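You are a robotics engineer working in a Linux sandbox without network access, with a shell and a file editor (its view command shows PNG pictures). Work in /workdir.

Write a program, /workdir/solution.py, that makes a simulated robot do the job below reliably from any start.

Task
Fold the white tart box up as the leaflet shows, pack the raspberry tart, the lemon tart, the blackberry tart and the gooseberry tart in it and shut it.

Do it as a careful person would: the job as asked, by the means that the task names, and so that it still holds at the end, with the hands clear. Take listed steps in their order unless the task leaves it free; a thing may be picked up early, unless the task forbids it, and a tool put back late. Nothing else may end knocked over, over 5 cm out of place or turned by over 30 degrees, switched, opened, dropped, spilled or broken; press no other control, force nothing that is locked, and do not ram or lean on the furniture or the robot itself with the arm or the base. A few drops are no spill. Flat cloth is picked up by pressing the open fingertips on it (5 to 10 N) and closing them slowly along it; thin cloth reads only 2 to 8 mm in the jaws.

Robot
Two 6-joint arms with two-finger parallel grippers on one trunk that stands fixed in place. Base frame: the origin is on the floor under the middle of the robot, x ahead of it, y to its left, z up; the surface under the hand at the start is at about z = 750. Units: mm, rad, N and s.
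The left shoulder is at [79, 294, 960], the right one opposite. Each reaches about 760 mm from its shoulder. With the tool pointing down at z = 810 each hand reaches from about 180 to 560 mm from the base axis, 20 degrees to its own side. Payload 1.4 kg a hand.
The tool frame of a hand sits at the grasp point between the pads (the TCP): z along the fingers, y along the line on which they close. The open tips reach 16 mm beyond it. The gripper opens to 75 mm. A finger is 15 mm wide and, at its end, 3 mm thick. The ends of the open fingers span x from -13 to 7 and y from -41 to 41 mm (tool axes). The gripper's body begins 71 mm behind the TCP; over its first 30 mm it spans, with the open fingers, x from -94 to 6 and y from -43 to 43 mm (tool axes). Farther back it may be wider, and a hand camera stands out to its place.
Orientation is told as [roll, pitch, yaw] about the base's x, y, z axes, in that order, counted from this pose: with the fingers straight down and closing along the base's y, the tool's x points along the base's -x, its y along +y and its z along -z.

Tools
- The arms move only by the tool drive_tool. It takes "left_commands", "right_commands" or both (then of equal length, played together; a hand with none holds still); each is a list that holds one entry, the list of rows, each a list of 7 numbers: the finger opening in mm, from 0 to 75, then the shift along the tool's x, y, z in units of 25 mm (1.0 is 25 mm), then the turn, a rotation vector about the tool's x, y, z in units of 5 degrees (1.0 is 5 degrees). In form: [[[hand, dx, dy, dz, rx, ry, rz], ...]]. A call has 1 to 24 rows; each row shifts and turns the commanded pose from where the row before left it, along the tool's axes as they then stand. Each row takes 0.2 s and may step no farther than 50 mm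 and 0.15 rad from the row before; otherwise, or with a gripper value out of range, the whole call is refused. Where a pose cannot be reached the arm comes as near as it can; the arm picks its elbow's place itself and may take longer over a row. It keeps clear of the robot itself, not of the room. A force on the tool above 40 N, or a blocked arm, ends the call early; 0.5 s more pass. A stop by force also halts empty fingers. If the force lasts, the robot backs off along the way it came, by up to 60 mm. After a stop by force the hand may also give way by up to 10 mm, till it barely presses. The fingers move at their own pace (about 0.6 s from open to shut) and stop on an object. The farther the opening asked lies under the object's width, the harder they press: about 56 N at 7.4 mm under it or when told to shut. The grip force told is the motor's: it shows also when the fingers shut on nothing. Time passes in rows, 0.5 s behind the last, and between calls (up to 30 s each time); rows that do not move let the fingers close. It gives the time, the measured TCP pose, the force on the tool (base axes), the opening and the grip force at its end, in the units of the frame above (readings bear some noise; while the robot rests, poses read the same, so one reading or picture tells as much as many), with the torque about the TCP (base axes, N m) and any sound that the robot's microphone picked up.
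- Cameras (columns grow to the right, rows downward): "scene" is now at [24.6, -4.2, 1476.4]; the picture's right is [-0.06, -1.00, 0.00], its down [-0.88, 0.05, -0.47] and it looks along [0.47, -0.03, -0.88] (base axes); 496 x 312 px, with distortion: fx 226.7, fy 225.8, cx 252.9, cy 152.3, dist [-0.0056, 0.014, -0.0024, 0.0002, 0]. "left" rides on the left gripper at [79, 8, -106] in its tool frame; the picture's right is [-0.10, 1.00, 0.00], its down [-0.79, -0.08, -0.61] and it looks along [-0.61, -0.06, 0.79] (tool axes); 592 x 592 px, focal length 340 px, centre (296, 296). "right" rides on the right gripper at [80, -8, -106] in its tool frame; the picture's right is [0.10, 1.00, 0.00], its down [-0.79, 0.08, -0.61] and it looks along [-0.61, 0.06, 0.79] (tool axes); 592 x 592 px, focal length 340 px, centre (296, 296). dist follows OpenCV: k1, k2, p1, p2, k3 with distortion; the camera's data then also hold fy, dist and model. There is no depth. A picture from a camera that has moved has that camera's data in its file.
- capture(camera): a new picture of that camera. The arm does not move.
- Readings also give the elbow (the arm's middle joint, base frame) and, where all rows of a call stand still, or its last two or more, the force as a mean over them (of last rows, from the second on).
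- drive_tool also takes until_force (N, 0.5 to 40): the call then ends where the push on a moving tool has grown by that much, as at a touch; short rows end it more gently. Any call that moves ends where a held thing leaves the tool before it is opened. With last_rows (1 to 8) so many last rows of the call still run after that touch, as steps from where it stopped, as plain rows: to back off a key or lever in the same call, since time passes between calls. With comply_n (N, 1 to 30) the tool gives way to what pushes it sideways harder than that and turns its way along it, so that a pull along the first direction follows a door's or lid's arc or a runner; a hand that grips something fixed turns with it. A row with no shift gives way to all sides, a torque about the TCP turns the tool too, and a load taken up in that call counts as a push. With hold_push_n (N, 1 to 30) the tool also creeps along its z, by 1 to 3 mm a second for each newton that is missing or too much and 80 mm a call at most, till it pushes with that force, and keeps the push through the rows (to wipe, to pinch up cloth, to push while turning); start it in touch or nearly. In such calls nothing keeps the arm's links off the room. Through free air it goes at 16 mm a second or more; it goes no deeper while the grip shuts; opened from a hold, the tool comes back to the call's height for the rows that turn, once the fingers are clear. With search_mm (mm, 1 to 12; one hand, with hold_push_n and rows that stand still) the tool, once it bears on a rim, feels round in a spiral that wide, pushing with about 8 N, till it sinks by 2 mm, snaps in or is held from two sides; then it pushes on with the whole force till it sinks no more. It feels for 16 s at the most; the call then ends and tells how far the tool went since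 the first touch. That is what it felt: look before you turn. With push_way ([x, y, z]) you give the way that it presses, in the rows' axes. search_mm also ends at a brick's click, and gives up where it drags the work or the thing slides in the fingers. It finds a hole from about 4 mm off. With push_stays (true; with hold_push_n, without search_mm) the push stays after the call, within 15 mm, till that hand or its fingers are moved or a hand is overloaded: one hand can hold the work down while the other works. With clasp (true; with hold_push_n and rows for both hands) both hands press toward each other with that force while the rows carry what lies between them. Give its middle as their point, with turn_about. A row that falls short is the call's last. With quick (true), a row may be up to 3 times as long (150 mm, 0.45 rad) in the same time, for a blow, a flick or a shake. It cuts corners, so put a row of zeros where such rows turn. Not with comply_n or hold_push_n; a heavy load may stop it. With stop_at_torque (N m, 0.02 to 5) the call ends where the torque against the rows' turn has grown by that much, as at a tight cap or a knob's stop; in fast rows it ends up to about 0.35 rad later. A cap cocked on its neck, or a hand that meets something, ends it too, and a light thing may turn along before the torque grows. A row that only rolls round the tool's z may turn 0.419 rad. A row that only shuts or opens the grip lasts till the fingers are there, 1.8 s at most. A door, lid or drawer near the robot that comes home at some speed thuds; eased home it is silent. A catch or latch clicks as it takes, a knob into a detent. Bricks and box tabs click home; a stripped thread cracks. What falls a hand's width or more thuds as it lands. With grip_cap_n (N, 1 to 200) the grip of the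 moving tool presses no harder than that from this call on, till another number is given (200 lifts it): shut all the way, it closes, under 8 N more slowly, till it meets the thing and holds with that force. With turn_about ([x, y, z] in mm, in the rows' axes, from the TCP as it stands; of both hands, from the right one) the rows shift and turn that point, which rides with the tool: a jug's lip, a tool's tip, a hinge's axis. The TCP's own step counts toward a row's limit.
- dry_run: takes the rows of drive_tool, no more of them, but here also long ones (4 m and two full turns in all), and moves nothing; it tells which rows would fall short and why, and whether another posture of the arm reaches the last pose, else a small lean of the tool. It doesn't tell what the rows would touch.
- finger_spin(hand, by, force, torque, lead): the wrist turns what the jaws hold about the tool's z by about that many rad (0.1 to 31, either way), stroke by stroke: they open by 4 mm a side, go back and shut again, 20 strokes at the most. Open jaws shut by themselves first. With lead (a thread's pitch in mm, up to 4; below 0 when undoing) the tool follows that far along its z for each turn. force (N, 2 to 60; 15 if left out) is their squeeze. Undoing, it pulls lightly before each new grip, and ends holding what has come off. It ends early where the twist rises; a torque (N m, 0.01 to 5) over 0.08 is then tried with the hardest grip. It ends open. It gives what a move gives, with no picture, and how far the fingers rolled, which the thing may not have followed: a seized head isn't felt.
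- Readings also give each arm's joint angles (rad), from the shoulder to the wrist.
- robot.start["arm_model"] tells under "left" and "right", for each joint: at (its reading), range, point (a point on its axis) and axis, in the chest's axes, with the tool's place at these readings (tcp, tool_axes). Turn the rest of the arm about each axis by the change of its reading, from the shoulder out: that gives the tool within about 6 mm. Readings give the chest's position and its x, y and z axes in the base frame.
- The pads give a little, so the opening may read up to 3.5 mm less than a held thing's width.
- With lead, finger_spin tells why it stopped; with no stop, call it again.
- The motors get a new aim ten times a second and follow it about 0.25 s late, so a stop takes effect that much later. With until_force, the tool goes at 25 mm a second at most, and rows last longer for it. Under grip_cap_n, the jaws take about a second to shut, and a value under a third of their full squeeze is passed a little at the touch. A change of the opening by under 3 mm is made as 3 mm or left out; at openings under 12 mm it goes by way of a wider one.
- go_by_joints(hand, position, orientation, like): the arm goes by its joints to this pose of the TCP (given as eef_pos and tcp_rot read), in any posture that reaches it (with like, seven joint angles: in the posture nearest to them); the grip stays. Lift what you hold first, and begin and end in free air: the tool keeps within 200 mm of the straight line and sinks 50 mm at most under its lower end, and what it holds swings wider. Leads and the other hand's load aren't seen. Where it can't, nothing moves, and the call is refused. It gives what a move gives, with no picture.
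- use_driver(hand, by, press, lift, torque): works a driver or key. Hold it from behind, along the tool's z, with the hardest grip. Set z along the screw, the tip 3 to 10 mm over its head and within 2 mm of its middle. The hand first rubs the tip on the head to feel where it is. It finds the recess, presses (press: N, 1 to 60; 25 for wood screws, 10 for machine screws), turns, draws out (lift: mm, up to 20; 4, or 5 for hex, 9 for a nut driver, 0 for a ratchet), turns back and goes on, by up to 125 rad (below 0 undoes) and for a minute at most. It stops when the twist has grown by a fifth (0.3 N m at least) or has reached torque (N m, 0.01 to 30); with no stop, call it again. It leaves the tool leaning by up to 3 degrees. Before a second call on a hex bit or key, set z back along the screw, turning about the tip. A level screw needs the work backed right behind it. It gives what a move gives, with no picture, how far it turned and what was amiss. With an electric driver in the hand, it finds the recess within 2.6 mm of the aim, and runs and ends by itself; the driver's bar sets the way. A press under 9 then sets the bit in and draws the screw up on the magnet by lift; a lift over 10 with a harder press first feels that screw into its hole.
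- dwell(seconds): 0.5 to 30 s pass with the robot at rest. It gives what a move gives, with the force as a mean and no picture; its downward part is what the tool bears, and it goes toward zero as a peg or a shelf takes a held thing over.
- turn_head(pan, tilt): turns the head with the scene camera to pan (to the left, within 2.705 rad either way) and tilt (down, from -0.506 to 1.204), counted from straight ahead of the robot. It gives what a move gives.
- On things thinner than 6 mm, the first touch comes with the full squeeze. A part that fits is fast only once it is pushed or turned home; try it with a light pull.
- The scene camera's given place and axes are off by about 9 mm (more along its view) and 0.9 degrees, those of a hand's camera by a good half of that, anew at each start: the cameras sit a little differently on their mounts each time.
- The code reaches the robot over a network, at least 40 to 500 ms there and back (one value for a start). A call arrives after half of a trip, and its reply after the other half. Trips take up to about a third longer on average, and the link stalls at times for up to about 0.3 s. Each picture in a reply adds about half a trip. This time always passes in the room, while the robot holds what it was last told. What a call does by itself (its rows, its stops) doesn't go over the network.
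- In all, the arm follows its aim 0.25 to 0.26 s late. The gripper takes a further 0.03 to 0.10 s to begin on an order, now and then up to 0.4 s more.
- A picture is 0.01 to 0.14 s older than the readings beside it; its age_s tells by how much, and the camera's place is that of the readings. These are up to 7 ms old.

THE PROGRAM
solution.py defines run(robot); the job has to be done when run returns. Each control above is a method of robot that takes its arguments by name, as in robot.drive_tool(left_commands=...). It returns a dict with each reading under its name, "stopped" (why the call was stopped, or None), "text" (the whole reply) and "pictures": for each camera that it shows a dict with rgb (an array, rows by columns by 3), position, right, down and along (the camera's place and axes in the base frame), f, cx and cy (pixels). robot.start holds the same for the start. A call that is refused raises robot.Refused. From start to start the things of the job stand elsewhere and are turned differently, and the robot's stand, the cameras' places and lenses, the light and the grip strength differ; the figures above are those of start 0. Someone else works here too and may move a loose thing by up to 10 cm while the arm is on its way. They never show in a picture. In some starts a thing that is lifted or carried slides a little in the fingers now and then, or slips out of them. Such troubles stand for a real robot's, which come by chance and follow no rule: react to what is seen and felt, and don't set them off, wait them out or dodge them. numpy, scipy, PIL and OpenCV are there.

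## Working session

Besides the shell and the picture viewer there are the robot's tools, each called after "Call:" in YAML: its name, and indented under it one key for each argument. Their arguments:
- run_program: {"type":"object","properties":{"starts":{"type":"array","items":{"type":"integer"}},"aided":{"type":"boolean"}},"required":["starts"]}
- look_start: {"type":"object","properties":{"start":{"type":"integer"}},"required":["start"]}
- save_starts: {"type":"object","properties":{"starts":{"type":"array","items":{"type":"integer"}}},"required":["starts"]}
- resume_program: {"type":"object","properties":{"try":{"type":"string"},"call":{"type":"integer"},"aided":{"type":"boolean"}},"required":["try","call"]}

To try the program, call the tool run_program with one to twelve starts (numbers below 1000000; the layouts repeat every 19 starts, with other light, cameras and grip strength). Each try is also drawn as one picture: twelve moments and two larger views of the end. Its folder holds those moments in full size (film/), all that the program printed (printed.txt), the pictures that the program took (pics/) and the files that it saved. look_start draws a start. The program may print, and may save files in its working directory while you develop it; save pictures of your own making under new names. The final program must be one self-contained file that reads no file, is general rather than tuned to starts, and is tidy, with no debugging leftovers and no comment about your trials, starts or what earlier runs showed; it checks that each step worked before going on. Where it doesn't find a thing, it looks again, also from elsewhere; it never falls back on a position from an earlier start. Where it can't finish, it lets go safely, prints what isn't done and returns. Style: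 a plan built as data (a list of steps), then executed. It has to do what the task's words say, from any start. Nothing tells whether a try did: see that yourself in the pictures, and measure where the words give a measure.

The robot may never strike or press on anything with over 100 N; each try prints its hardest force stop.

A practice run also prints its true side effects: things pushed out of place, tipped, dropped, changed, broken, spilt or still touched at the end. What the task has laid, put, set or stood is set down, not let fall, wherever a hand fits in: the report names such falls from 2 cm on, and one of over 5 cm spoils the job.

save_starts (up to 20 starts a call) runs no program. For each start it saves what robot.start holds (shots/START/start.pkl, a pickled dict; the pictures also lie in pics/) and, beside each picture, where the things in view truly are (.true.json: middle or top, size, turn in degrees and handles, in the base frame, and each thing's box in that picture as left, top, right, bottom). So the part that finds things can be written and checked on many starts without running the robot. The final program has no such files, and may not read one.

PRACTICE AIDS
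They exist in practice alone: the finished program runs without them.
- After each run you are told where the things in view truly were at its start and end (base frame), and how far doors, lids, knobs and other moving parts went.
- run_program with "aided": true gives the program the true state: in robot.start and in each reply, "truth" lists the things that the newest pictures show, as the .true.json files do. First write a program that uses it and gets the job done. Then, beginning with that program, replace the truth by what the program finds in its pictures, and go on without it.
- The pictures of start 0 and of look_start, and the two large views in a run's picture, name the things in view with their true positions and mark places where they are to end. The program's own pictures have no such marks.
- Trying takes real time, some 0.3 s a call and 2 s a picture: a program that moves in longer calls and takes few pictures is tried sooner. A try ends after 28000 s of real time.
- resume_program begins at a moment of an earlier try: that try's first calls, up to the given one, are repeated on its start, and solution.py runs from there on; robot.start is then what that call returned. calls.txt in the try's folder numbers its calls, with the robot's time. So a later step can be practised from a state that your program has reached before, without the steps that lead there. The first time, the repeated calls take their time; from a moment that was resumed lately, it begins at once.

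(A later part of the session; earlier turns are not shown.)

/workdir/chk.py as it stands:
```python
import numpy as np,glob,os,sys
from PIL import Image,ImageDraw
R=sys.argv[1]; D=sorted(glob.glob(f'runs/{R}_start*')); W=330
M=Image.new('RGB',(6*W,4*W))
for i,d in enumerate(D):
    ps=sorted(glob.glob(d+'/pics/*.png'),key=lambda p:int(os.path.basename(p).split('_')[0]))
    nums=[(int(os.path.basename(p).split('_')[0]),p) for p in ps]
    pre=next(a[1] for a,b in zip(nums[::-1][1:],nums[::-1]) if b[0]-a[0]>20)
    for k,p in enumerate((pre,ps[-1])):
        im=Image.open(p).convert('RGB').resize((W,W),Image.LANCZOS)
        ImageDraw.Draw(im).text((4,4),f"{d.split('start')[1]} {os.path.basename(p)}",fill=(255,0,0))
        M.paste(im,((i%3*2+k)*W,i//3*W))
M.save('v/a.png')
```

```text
truly, at the start (base frame, mm): white tart box middle [442.0, -164.0, 751.0], turned 163.0 degrees; raspberry tart middle [537.0, 98.0, 763.0], turned 66.0 degrees; white tart box inside top [442.0, -166.0, 753.0], turned 163.0 degrees; lemon tart middle [571.0, 177.0, 763.0], turned 66.0 degrees; blackberry tart middle [458.0, 133.0, 763.0], turned 66.0 degrees; gooseberry tart middle [492.0, 211.0, 763.0], turned 66.0 degrees; white tart box right side middle [336.0, -131.0, 751.0], turned to 0.0 degrees (shut 90.0, open 0.0); white tart box right front ear middle [371.0, -19.0, 751.0], turned to -0.0 degrees (shut 90.0, open 0.0); white tart box right back ear middle [302.0, -242.0, 751.0], turned to 0.0 degrees (shut 90.0, open 0.0); white tart box front wall middle [477.0, -53.0, 751.0], turned to -0.0 degrees (shut 90.0, open 0.0); white tart box back wall middle [408.0, -275.0, 751.0], turned to -0.0 degrees (shut 90.0, open 0.0); white tart box wall top middle [485.0, -26.0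, 751.0], turned to -0.0 degrees (shut 90.0, open 0.0); white tart box inner wall middle [493.0, 0.0, 751.0], turned to 0.0 degrees (shut 90.0, open 0.0); white tart box left side middle [549.0, -197.0, 751.0], turned to 0.0 degrees (shut 90.0, open 0.0); white tart box right lid wing middle [278.0, -355.0, 751.0], turned to 0.0 degrees (shut 90.0, open 0.0); white tart box left front ear middle [583.0, -84.0, 751.0], turned to -0.0 degrees (shut 90.0, open 0.0)
truly, at the end (base frame, mm): white tart box middle [418.0, -92.0, 751.0], turned -179.0 degrees; raspberry tart middle [454.0, -123.0, 762.0], turned 84.0 degrees; white tart box inside top [418.0, -94.0, 753.0], turned -179.0 degrees; lemon tart middle [387.0, -129.0, 762.0], turned 52.0 degrees; blackberry tart middle [450.0, -55.0, 762.0], turned 82.0 degrees; gooseberry tart middle [388.0, -57.0, 762.0], turned 67.0 degrees; white tart box right back ear middle [361.0, -181.0, 775.0], turned to 89.5 degrees (shut 90.0, open 0.0); white tart box back wall middle [419.0, -185.0, 776.0], turned to 87.6 degrees (shut 90.0, open 0.0); white tart box right lid wing middle [339.0, -98.0, 778.0], turned to 97.6 degrees (shut 90.0, open 0.0); white tart box left back ear middle [478.0, -180.0, 775.0], turned to 89.5 degrees (shut 90.0, open 0.0); white tart box right side middle [332.0, -93.0, 776.0], turned to 91.3 degrees (shut 90.0, open 0.0); white tart box lid middle [418.0, -99.0, 797.0], turned to 94.6 degrees (shut 90.0, open 0.0); white tart box left lid wing middle [497.0, -96.0, 778.0], turned to 98.4 degrees (shut 90.0, open 0.0); small baking sheet middle [515.0, 156.0, 755.0], turned 66.0 degrees; white tart box left side middle [504.0, -91.0, 776.0], turned to 91.1 degrees (shut 90.0, open 0.0);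 white tart box right front ear middle [360.0, -5.0, 775.0], turned to 89.6 degrees (shut 90.0, open 0.0)
truly, parts that move: white tart box right side turns from 90 (shut) to 0 (open) degrees: 0 at the start, 0 to 147.5 on the way, 91.3 at the end; white tart box right front ear turns from 90 (shut) to 0 (open) degrees: -0 at the start, -27.1 to 138.2 on the way, 89.6 at the end; white tart box right back ear turns from 90 (shut) to 0 (open) degrees: 0 at the start, -27.6 to 149.7 on the way, 89.5 at the end; white tart box front wall turns from 90 (shut) to 0 (open) degrees: -0 at the start, -2 to 90.5 on the way, 89.5 at the end; white tart box back wall turns from 90 (shut) to 0 (open) degrees: -0 at the start, -2.1 to 90.5 on the way, 87.6 at the end; white tart box wall top turns from 90 (shut) to 0 (open) degrees: -0 at the start, -0.2 to 109.2 on the way, 80.8 at the end; white tart box inner wall turns from 90 (shut) to 0 (open) degrees: 0 at the start, 0 to 108.8 on the way, 98.4 at the end; white tart box left side turns from 90 (shut) to 0 (open) degrees: 0 at the start, 0 to 151.4 on the way, 91.1 at the end
start the near wing: the box is not where it should be
start the near wing: the box is not where it should be
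The box is folded, packed and shut.

start 3033: the program ran to its end; ended at 1431 s after 548 calls; force stops 0; side effects: none; picture: runs/139_start3033/film.png
truly, at the start (base frame, mm): white tart box middle [417.0, -142.0, 751.0], turned 159.0 degrees; raspberry tart middle [462.0, 158.0, 763.0], turned 96.0 degrees; lemon tart middle [453.0, 244.0, 763.0], turned 96.0 degrees; blackberry tart middle [376.0, 149.0, 763.0], turned 96.0 degrees; gooseberry tart middle [367.0, 235.0, 763.0], turned 96.0 degrees; white tart box right side middle [313.0, -102.0, 751.0], turned to 0.0 degrees (shut 90.0, open 0.0); white tart box right front ear middle [355.0, 8.0, 751.0], turned to -0.0 degrees (shut 90.0, open 0.0); small baking sheet middle [414.0, 197.0, 755.0], turned 96.0 degrees; white tart box right back ear middle [272.0, -210.0, 751.0], turned to 0.0 degrees (shut 90.0, open 0.0); white tart box front wall middle [459.0, -33.0, 751.0], turned to -0.0 degrees (shut 90.0, open 0.0); white tart box wall top middle [469.0, -7.0, 751.0], turned to -0.0 degrees (shut 90.0, open 0.0); white tart box inner wall middle [478.0, 19.0, 751.0], turned to 0.0 degrees (shut 90.0, open 0.0); white tart box back wall middle [376.0, -250.0, 751.0], turned to -0.0 degrees (shut 90.0, open 0.0); white tart box right lid wing middle [240.0, -321.0, 751.0], turned to 0.0 degrees (shut 90.0, open 0.0); white tart box left side middle [521.0, -181.0, 751.0], turned to 0.0 degrees (shut 90.0, open 0.0); white tart box left front ear middle [563.0, -72.0, 751.0], turned to -0.0 degrees (shut 90.0, open 0.0)
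truly, at the end (base frame, mm): white tart box middle [408.0, -133.0, 751.0], turned 176.0 degrees; raspberry tart middle [440.0, -172.0, 762.0], turned 97.0 degrees; white tart box inside top [407.0, -135.0, 753.0], turned 176.0 degrees; lemon tart middle [377.0, -175.0, 762.0], turned 96.0 degrees; blackberry tart middle [438.0, -101.0, 762.0], turned 82.0 degrees; gooseberry tart middle [377.0, -99.0, 762.0], turned 67.0 degrees; white tart box right back ear middle [343.0, -217.0, 775.0], turned to 89.5 degrees (shut 90.0, open 0.0); white tart box back wall middle [401.0, -226.0, 776.0], turned to 87.6 degrees (shut 90.0, open 0.0); small baking sheet middle [414.0, 197.0, 755.0], turned 96.0 degrees; white tart box right lid wing middle [328.0, -132.0, 778.0], turned to 97.4 degrees (shut 90.0, open 0.0); white tart box left back ear middle [459.0, -226.0, 776.0], turned to 89.5 degrees (shut 90.0, open 0.0); white tart box right side middle [322.0, -127.0, 776.0], turned to 91.3 degrees (shut 90.0, open 0.0); white tart box lid middle [407.0, -141.0, 797.0], turned to 94.6 degrees (shut 90.0, open 0.0); white tart box left lid wing middle [486.0, -144.0, 778.0], turned to 98.6 degrees (shut 90.0, open 0.0); white tart box left side middle [493.0, -140.0, 776.0], turned to 90.8 degrees (shut 90.0, open 0.0); white tart box right front ear middle [358.0, -41.0, 775.0], turned to 89.6 degrees (shut 90.0, open 0.0)
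truly, parts that move: white tart box right side turns from 90 (shut) to 0 (open) degrees: 0 at the start, 0 to 148 on the way, 91.3 at the end; white tart box right front ear turns from 90 (shut) to 0 (open) degrees: -0 at the start, -27.8 to 137.5 on the way, 89.6 at the end; white tart box right back ear turns from 90 (shut) to 0 (open) degrees: 0 at the start, -27.8 to 147.9 on the way, 89.5 at the end; white tart box front wall turns from 90 (shut) to 0 (open) degrees: -0 at the start, -2 to 90.5 on the way, 89.5 at the end; white tart box wall top turns from 90 (shut) to 0 (open) degrees: -0 at the start, -0.1 to 110.3 on the way, 80.5 at the end; white tart box inner wall turns from 90 (shut) to 0 (open) degrees: 0 at the start, 0 to 108.2 on the way, 98.8 at the end; white tart box back wall turns from 90 (shut) to 0 (open) degrees: -0 at the start, -2.1 to 90.5 on the way, 87.6 at the end; white tart box right lid wing turns from 90 (shut) to 0 (open) degrees: 0 at the start, 0 to 167.1 on the way, 97.4 at the end
The box is folded, packed and shut.

start 3035: the program ran to its end; ended at 1609 s after 640 calls; force stops 2, the hardest at 40 N; side effects: none; picture: runs/139_start3035/film.png
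truly, at the start (base frame, mm): white tart box middle [350.0, -206.0, 751.0], turned 161.0 degrees; raspberry tart middle [378.0, 179.0, 763.0], turned -114.0 degrees; white tart box inside top [349.0, -208.0, 753.0], turned 161.0 degrees; lemon tart middle [343.0, 100.0, 763.0], turned -114.0 degrees; blackberry tart middle [456.0, 145.0, 763.0], turned -114.0 degrees; gooseberry tart middle [422.0, 66.0, 763.0], turned -114.0 degrees; white tart box right side middle [245.0, -170.0, 751.0], turned to 0.0 degrees (shut 90.0, open 0.0); white tart box right front ear middle [284.0, -59.0, 751.0], turned to -0.0 degrees (shut 90.0, open 0.0); white tart box front wall middle [388.0, -96.0, 751.0], turned to -0.0 degrees (shut 90.0, open 0.0); white tart box wall top middle [397.0, -70.0, 751.0], turned to -0.0 degrees (shut 90.0, open 0.0); white tart box inner wall middle [406.0, -44.0, 751.0], turned to 0.0 degrees (shut 90.0, open 0.0); white tart box right back ear middle [207.0, -279.0, 751.0], turned to 0.0 degrees (shut 90.0, open 0.0); white tart box back wall middle [312.0, -316.0, 751.0], turned to -0.0 degrees (shut 90.0, open 0.0); white tart box left side middle [455.0, -242.0, 751.0], turned to 0.0 degrees (shut 90.0, open 0.0); white tart box left front ear middle [493.0, -131.0, 751.0], turned to -0.0 degrees (shut 90.0, open 0.0); white tart box left back ear middle [417.0, -352.0, 751.0], turned to 0.0 degrees (shut 90.0, open 0.0)
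truly, at the end (base frame, mm): white tart box middle [391.0, -131.0, 751.0], turned -178.0 degrees; raspberry tart middle [425.0, -169.0, 762.0], turned -84.0 degrees; white tart box inside top [391.0, -133.0, 753.0], turned -178.0 degrees; lemon tart middle [357.0, -170.0, 762.0], turned -113.0 degrees; blackberry tart middle [421.0, -104.0, 762.0], turned -67.0 degrees; white tart box right back ear middle [335.0, -222.0, 776.0], turned to 89.5 degrees (shut 90.0, open 0.0); white tart box back wall middle [394.0, -224.0, 776.0], turned to 87.6 degrees (shut 90.0, open 0.0); white tart box right lid wing middle [312.0, -139.0, 779.0], turned to 98.2 degrees (shut 90.0, open 0.0); white tart box right side middle [305.0, -134.0, 776.0], turned to 90.8 degrees (shut 90.0, open 0.0); white tart box left back ear middle [452.0, -218.0, 775.0], turned to 89.5 degrees (shut 90.0, open 0.0); white tart box lid middle [391.0, -138.0, 798.0], turned to 94.3 degrees (shut 90.0, open 0.0); small baking sheet middle [400.0, 123.0, 755.0], turned -114.0 degrees; white tart box left side middle [477.0, -128.0, 776.0], turned to 91.2 degrees (shut 90.0, open 0.0); white tart box wall top middle [388.0, -43.0, 801.0], turned to 80.7 degrees (shut 90.0, open 0.0); white tart box lid flap middle [388.0, -51.0, 775.0], turned to 85.5 degrees (shut 90.0, open 0.0); white tart box inner wall middle [388.0, -47.0, 777.0], turned to 98.3 degrees (shut 90.0, open 0.0)
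truly, parts that move: white tart box right side turns from 90 (shut) to 0 (open) degrees: 0 at the start, 0 to 148.2 on the way, 90.8 at the end; white tart box right front ear turns from 90 (shut) to 0 (open) degrees: -0 at the start, -27.8 to 137.7 on the way, 89.6 at the end; white tart box front wall turns from 90 (shut) to 0 (open) degrees: -0 at the start, -0.9 to 90.6 on the way, 89.5 at the end; white tart box wall top turns from 90 (shut) to 0 (open) degrees: -0 at the start, -0.1 to 104.5 on the way, 80.7 at the end; white tart box inner wall turns from 90 (shut) to 0 (open) degrees: 0 at the start, 0 to 110.3 on the way, 98.3 at the end; white tart box right back ear turns from 90 (shut) to 0 (open) degrees: 0 at the start, -28 to 148.2 on the way, 89.5 at the end; white tart box back wall turns from 90 (shut) to 0 (open) degrees: -0 at the start, -2.1 to 90.9 on the way, 87.6 at the end; white tart box left side turns from 90 (shut) to 0 (open) degrees: 0 at the start, 0 to 151 on the way, 91.2 at the end
stand one side up: stopped in row 2 (right hand): the force on the tool passed its limit at 40 N (the readings are from after the stop); the commanded pose is now the measured one
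stand the other side up: stopped in row 1 (right hand): the force on the tool passed its limit at 40 N (the readings are from after the stop); the commanded pose is now the measured one
pack the raspberry tart: the raspberry tart has moved
pack the blackberry tart: the blackberry tart has moved
The box is folded, packed and shut.

start 3037: the program ran to its end; ended at 1578 s after 554 calls; force stops 1, the hardest at 40 N; side effects: none; picture: runs/139_start3037/film.png
truly, at the start (base frame, mm): white tart box middle [296.0, -219.0, 751.0], turned 164.0 degrees; raspberry tart middle [491.0, 167.0, 763.0], turned -167.0 degrees; white tart box inside top [296.0, -220.0, 753.0], turned 164.0 degrees; lemon tart middle [407.0, 148.0, 763.0], turned -167.0 degrees; blackberry tart middle [511.0, 84.0, 763.0], turned -167.0 degrees; gooseberry tart middle [427.0, 64.0, 763.0], turned -167.0 degrees; white tart box front wall middle [327.0, -107.0, 751.0], turned to -0.0 degrees (shut 90.0, open 0.0); white tart box wall top middle [335.0, -80.0, 751.0], turned to -0.0 degrees (shut 90.0, open 0.0); white tart box inner wall middle [342.0, -53.0, 751.0], turned to 0.0 degrees (shut 90.0, open 0.0); white tart box right front ear middle [221.0, -76.0, 751.0], turned to -0.0 degrees (shut 90.0, open 0.0); white tart box right side middle [189.0, -189.0, 751.0], turned to 0.0 degrees (shut 90.0, open 0.0); small baking sheet middle [459.0, 116.0, 755.0], turned -167.0 degrees; white tart box left front ear middle [435.0, -135.0, 751.0], turned to -0.0 degrees (shut 90.0, open 0.0); white tart box left side middle [403.0, -248.0, 751.0], turned to 0.0 degrees (shut 90.0, open 0.0); white tart box back wall middle [265.0, -331.0, 751.0], turned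 to -0.0 degrees (shut 90.0, open 0.0); white tart box left back ear middle [372.0, -360.0, 751.0], turned to 0.0 degrees (shut 90.0, open 0.0)
truly, at the end (base frame, mm): white tart box middle [405.0, -100.0, 751.0], turned -177.0 degrees; raspberry tart middle [454.0, -136.0, 762.0], turned -175.0 degrees; white tart box inside top [406.0, -102.0, 753.0], turned -177.0 degrees; lemon tart middle [379.0, -145.0, 762.0], turned -176.0 degrees; blackberry tart middle [439.0, -63.0, 762.0], turned -175.0 degrees; gooseberry tart middle [370.0, -71.0, 762.0], turned 169.0 degrees; white tart box right back ear middle [351.0, -191.0, 776.0], turned to 89.5 degrees (shut 90.0, open 0.0); white tart box back wall middle [410.0, -192.0, 776.0], turned to 87.6 degrees (shut 90.0, open 0.0); white tart box right lid wing middle [326.0, -108.0, 779.0], turned to 96.9 degrees (shut 90.0, open 0.0); white tart box right side middle [319.0, -104.0, 776.0], turned to 90.2 degrees (shut 90.0, open 0.0); white tart box left back ear middle [468.0, -185.0, 775.0], turned to 89.5 degrees (shut 90.0, open 0.0); white tart box lid middle [406.0, -107.0, 798.0], turned to 94.1 degrees (shut 90.0, open 0.0); small baking sheet middle [448.0, 137.0, 755.0], turned -176.0 degrees; white tart box left lid wing middle [484.0, -100.0, 779.0], turned to 100.6 degrees (shut 90.0, open 0.0); white tart box left side middle [491.0, -96.0, 776.0], turned to 91.3 degrees (shut 90.0, open 0.0); white tart box right front ear middle [344.0, -15.0, 776.0], turned to 89.6 degrees (shut 90.0, open 0.0)
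truly, parts that move: white tart box front wall turns from 90 (shut) to 0 (open) degrees: -0 at the start, -1.8 to 90.6 on the way, 89.5 at the end; white tart box wall top turns from 90 (shut) to 0 (open) degrees: -0 at the start, -0.2 to 117 on the way, 81.1 at the end; white tart box inner wall turns from 90 (shut) to 0 (open) degrees: 0 at the start, 0 to 110.4 on the way, 98 at the end; white tart box right front ear turns from 90 (shut) to 0 (open) degrees: -0 at the start, -27.8 to 140.4 on the way, 89.6 at the end; white tart box right side turns from 90 (shut) to 0 (open) degrees: 0 at the start, 0 to 148 on the way, 90.2 at the end; white tart box left front ear turns from 90 (shut) to 0 (open) degrees: -0 at the start, -38.4 to 137.1 on the way, 89.6 at the end; white tart box left side turns from 90 (shut) to 0 (open) degrees: 0 at the start, 0 to 150.7 on the way, 91.3 at the end; white tart box back wall turns from 90 (shut) to 0 (open) degrees: -0 at the start, -2.1 to 90.6 on the way, 87.6 at the end
stand the other side up: stopped in row 24 (right hand): the force on the tool passed its limit at 40 N (the readings are from after the stop); the commanded pose is now the measured one
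The box is folded, packed and shut.
```

```bash
cd /workdir && cmp solution.py final_138.py && echo same && python3 chk.py 139 && ls -la v/a.png
```

```text
same
-rw-r--r-- 1 agent agent 3940563 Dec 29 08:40 v/a.png
```

View /workdir/v/a.png

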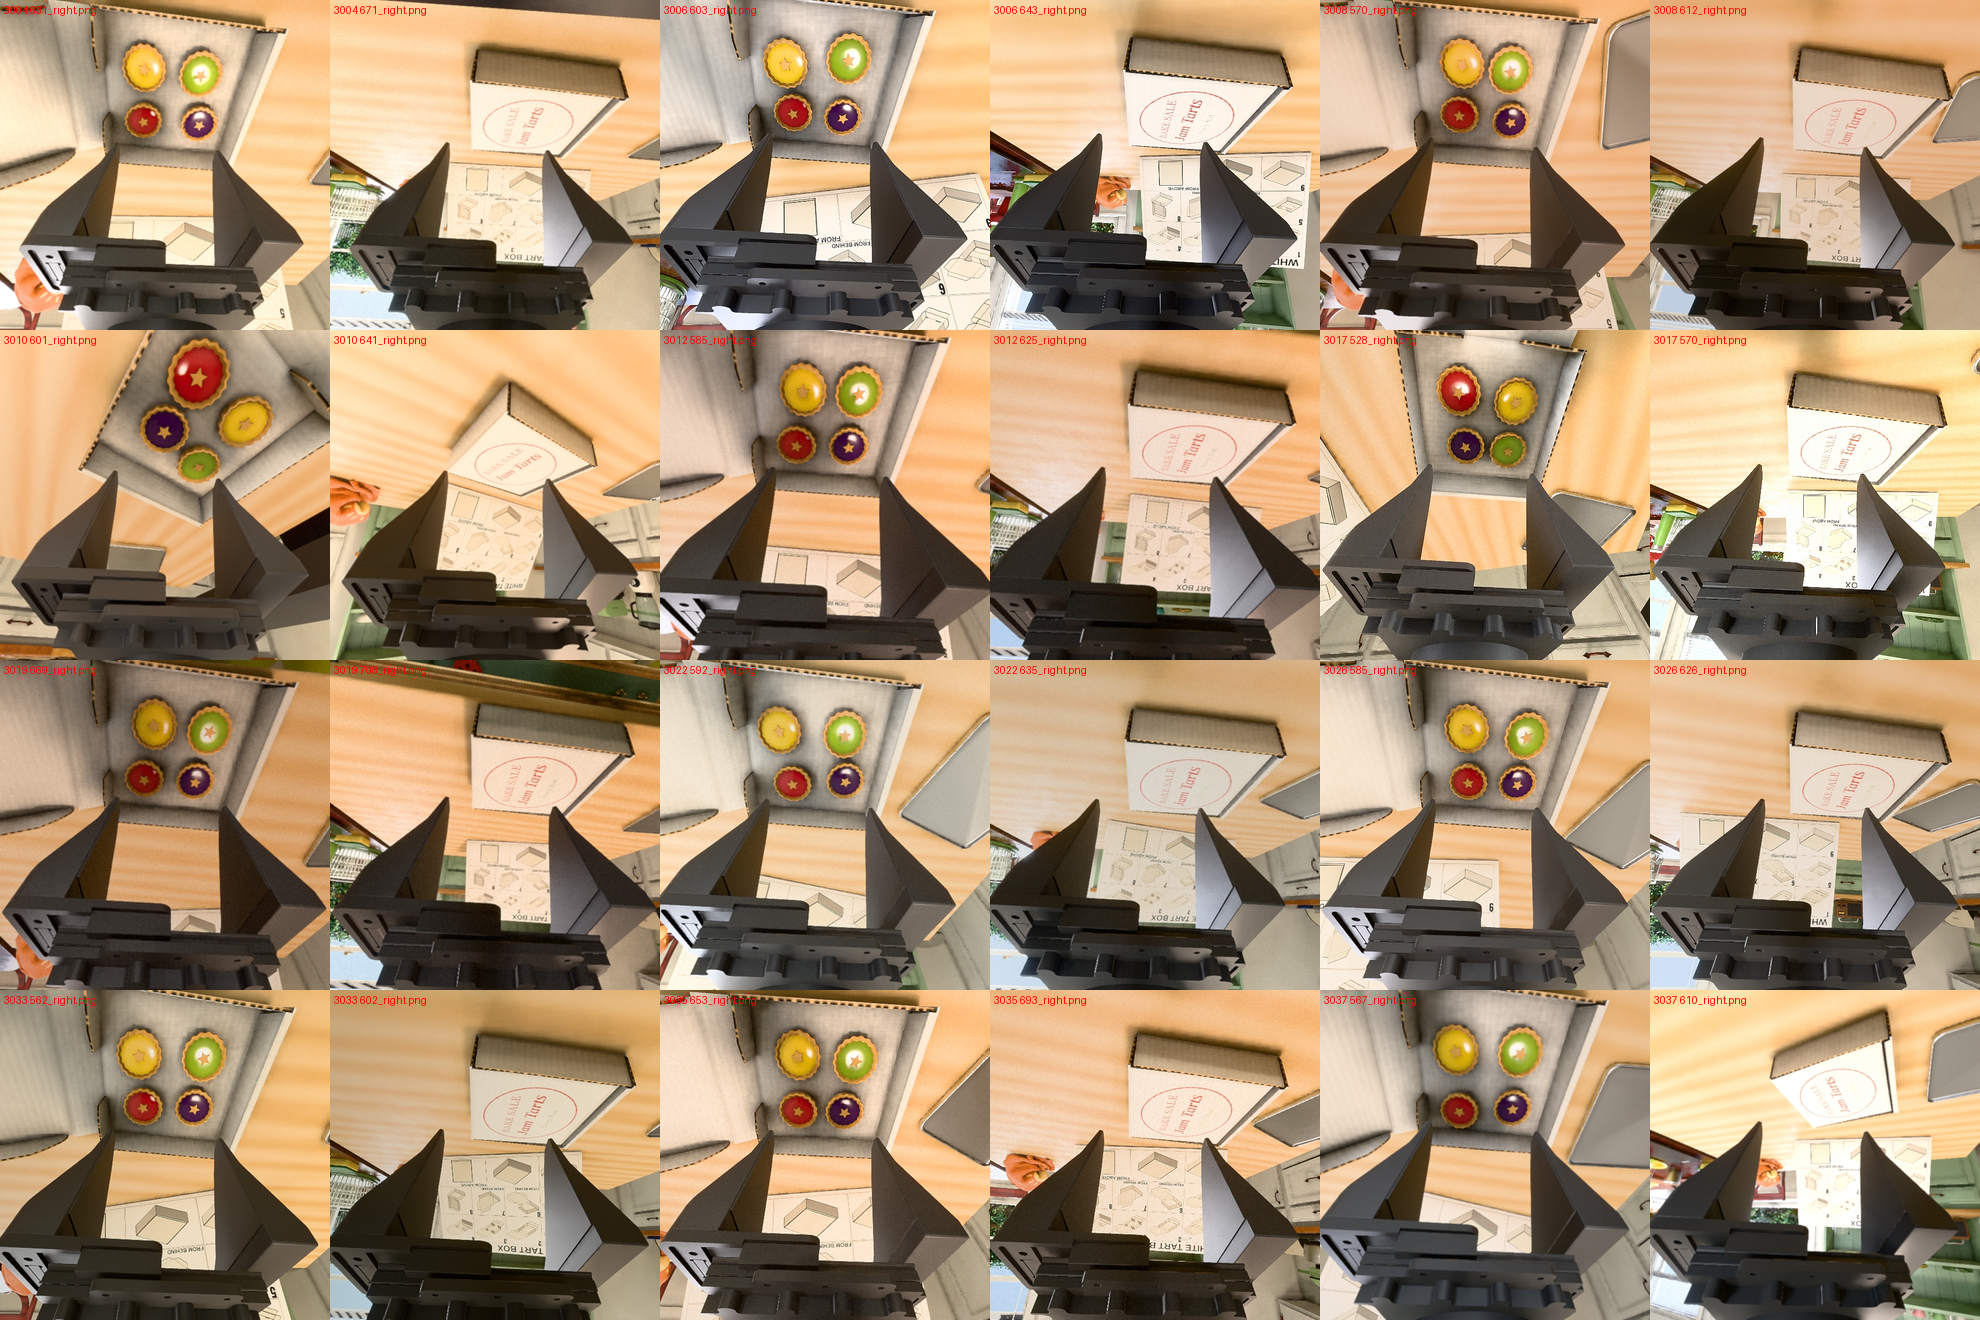

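```bash
cd /workdir && cat chk.py; ls -d */ | head -50; ls -d tries/*139* 2>/dev/null; find . -maxdepth 3 -path '*3037*' | head
```

```text
import numpy as np,glob,os,sys
from PIL import Image,ImageDraw
R=sys.argv[1]; D=sorted(glob.glob(f'runs/{R}_start*')); W=330
M=Image.new('RGB',(6*W,4*W))
for i,d in enumerate(D):
    ps=sorted(glob.glob(d+'/pics/*.png'),key=lambda p:int(os.path.basename(p).split('_')[0]))
    nums=[(int(os.path.basename(p).split('_')[0]),p) for p in ps]
    pre=next(a[1] for a,b in zip(nums[::-1][1:],nums[::-1]) if b[0]-a[0]>20)
    for k,p in enumerate((pre,ps[-1])):
        im=Image.open(p).convert('RGB').resize((W,W),Image.LANCZOS)
        ImageDraw.Draw(im).text((4,4),f"{d.split('start')[1]} {os.path.basename(p)}",fill=(255,0,0))
        M.paste(im,((i%3*2+k)*W,i//3*W))
M.save('v/a.png')
dry/
fin/
fin_087/
fin_091/
fin_094/
fin_102/
fin_106/
fin_107/
fin_110/
fin_111/
fin_113/
fin_114/
fin_115/
fin_116/
fin_118/
fin_119pre/
fin_128/
fin_129/
fin_129pre/
fin_130/
fin_130pre/
fin_131/
fin_132/
fin_133/
fin_138/
pics/
runs/
shots/
src/
start0/
v/
./runs/139_start3037
./runs/139_start3037/film
./runs/139_start3037/calls.txt
./runs/139_start3037/solution.py
./runs/139_start3037/printed.txt
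./runs/139_start3037/pics
./runs/139_start3037/film.png
```

```bash
cd /workdir/runs/139_start3037 && cat printed.txt | tail -40; ls film; ls pics | grep png | tail -12; tail -50 calls.txt | cut -c1-200
```

```text
stand the other side up: stopped in row 24 (right hand): the force on the tool passed its limit at 40 N (the readings are from after the stop); the commanded pose is now the measured one
The box is folded, packed and shut.
00_0s.png
01_44s.png
02_102s.png
03_175s.png
04_278s.png
05_443s.png
06_686s.png
07_849s.png
08_1052s.png
09_1184s.png
10_1450s.png
11_1578s.png
535_scene.png
537_right.png
540_left.png
542_left.png
555_left.png
561_left.png
563_left.png
567_right.png
597_scene.png
600_right.png
607_scene.png
610_right.png
505 1426.4 s capture
506 1431.4 s drive_tool
507 1431.6 s capture
508 1437.8 s drive_tool
509 1438.8 s drive_tool
510 1443.5 s drive_tool
511 1443.8 s capture
512 1450.0 s drive_tool
513 1453.8 s drive_tool
514 1456.6 s drive_tool
515 1461.0 s drive_tool
516 1466.7 s drive_tool
517 1470.6 s drive_tool
518 1473.2 s drive_tool
519 1475.6 s drive_tool
520 1477.6 s drive_tool
521 1478.8 s drive_tool
522 1483.5 s drive_tool
523 1486.1 s drive_tool
524 1487.3 s drive_tool
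525 1491.9 s drive_tool
526 1494.3 s drive_tool
527 1499.1 s drive_tool
528 1500.5 s drive_tool
529 1502.2 s drive_tool
530 1506.8 s drive_tool
531 1507.8 s drive_tool
532 1509.0 s drive_tool
533 1510.4 s drive_tool
534 1514.2 s drive_tool
535 1516.8 s drive_tool
536 1519.5 s drive_tool
537 1525.2 s drive_tool
538 1530.4 s drive_tool
539 1530.7 s capture
540 1540.1 s drive_tool
541 1541.1 s drive_tool
542 1541.4 s capture
543 1545.4 s drive_tool
544 1549.0 s drive_tool
545 1552.4 s drive_tool
546 1554.0 s drive_tool
547 1555.2 s drive_tool
548 1559.6 s drive_tool
549 1559.9 s capture
550 1569.5 s drive_tool
551 1570.5 s drive_tool
552 1570.8 s capture
553 1576.9 s drive_tool
554 1577.8 s drive_tool
```

View /workdir/runs/139_start3037/film.png

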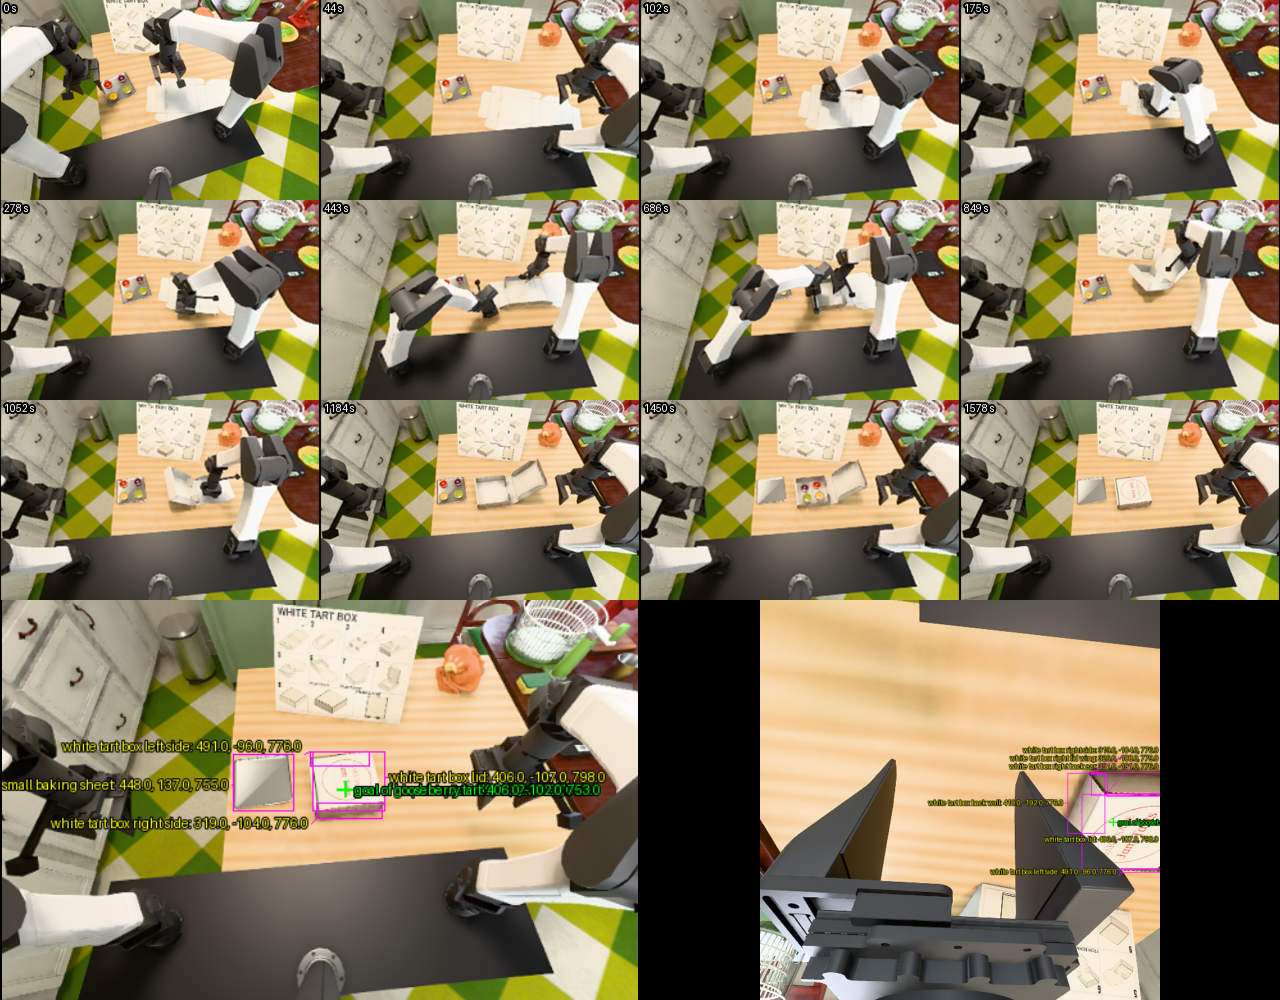

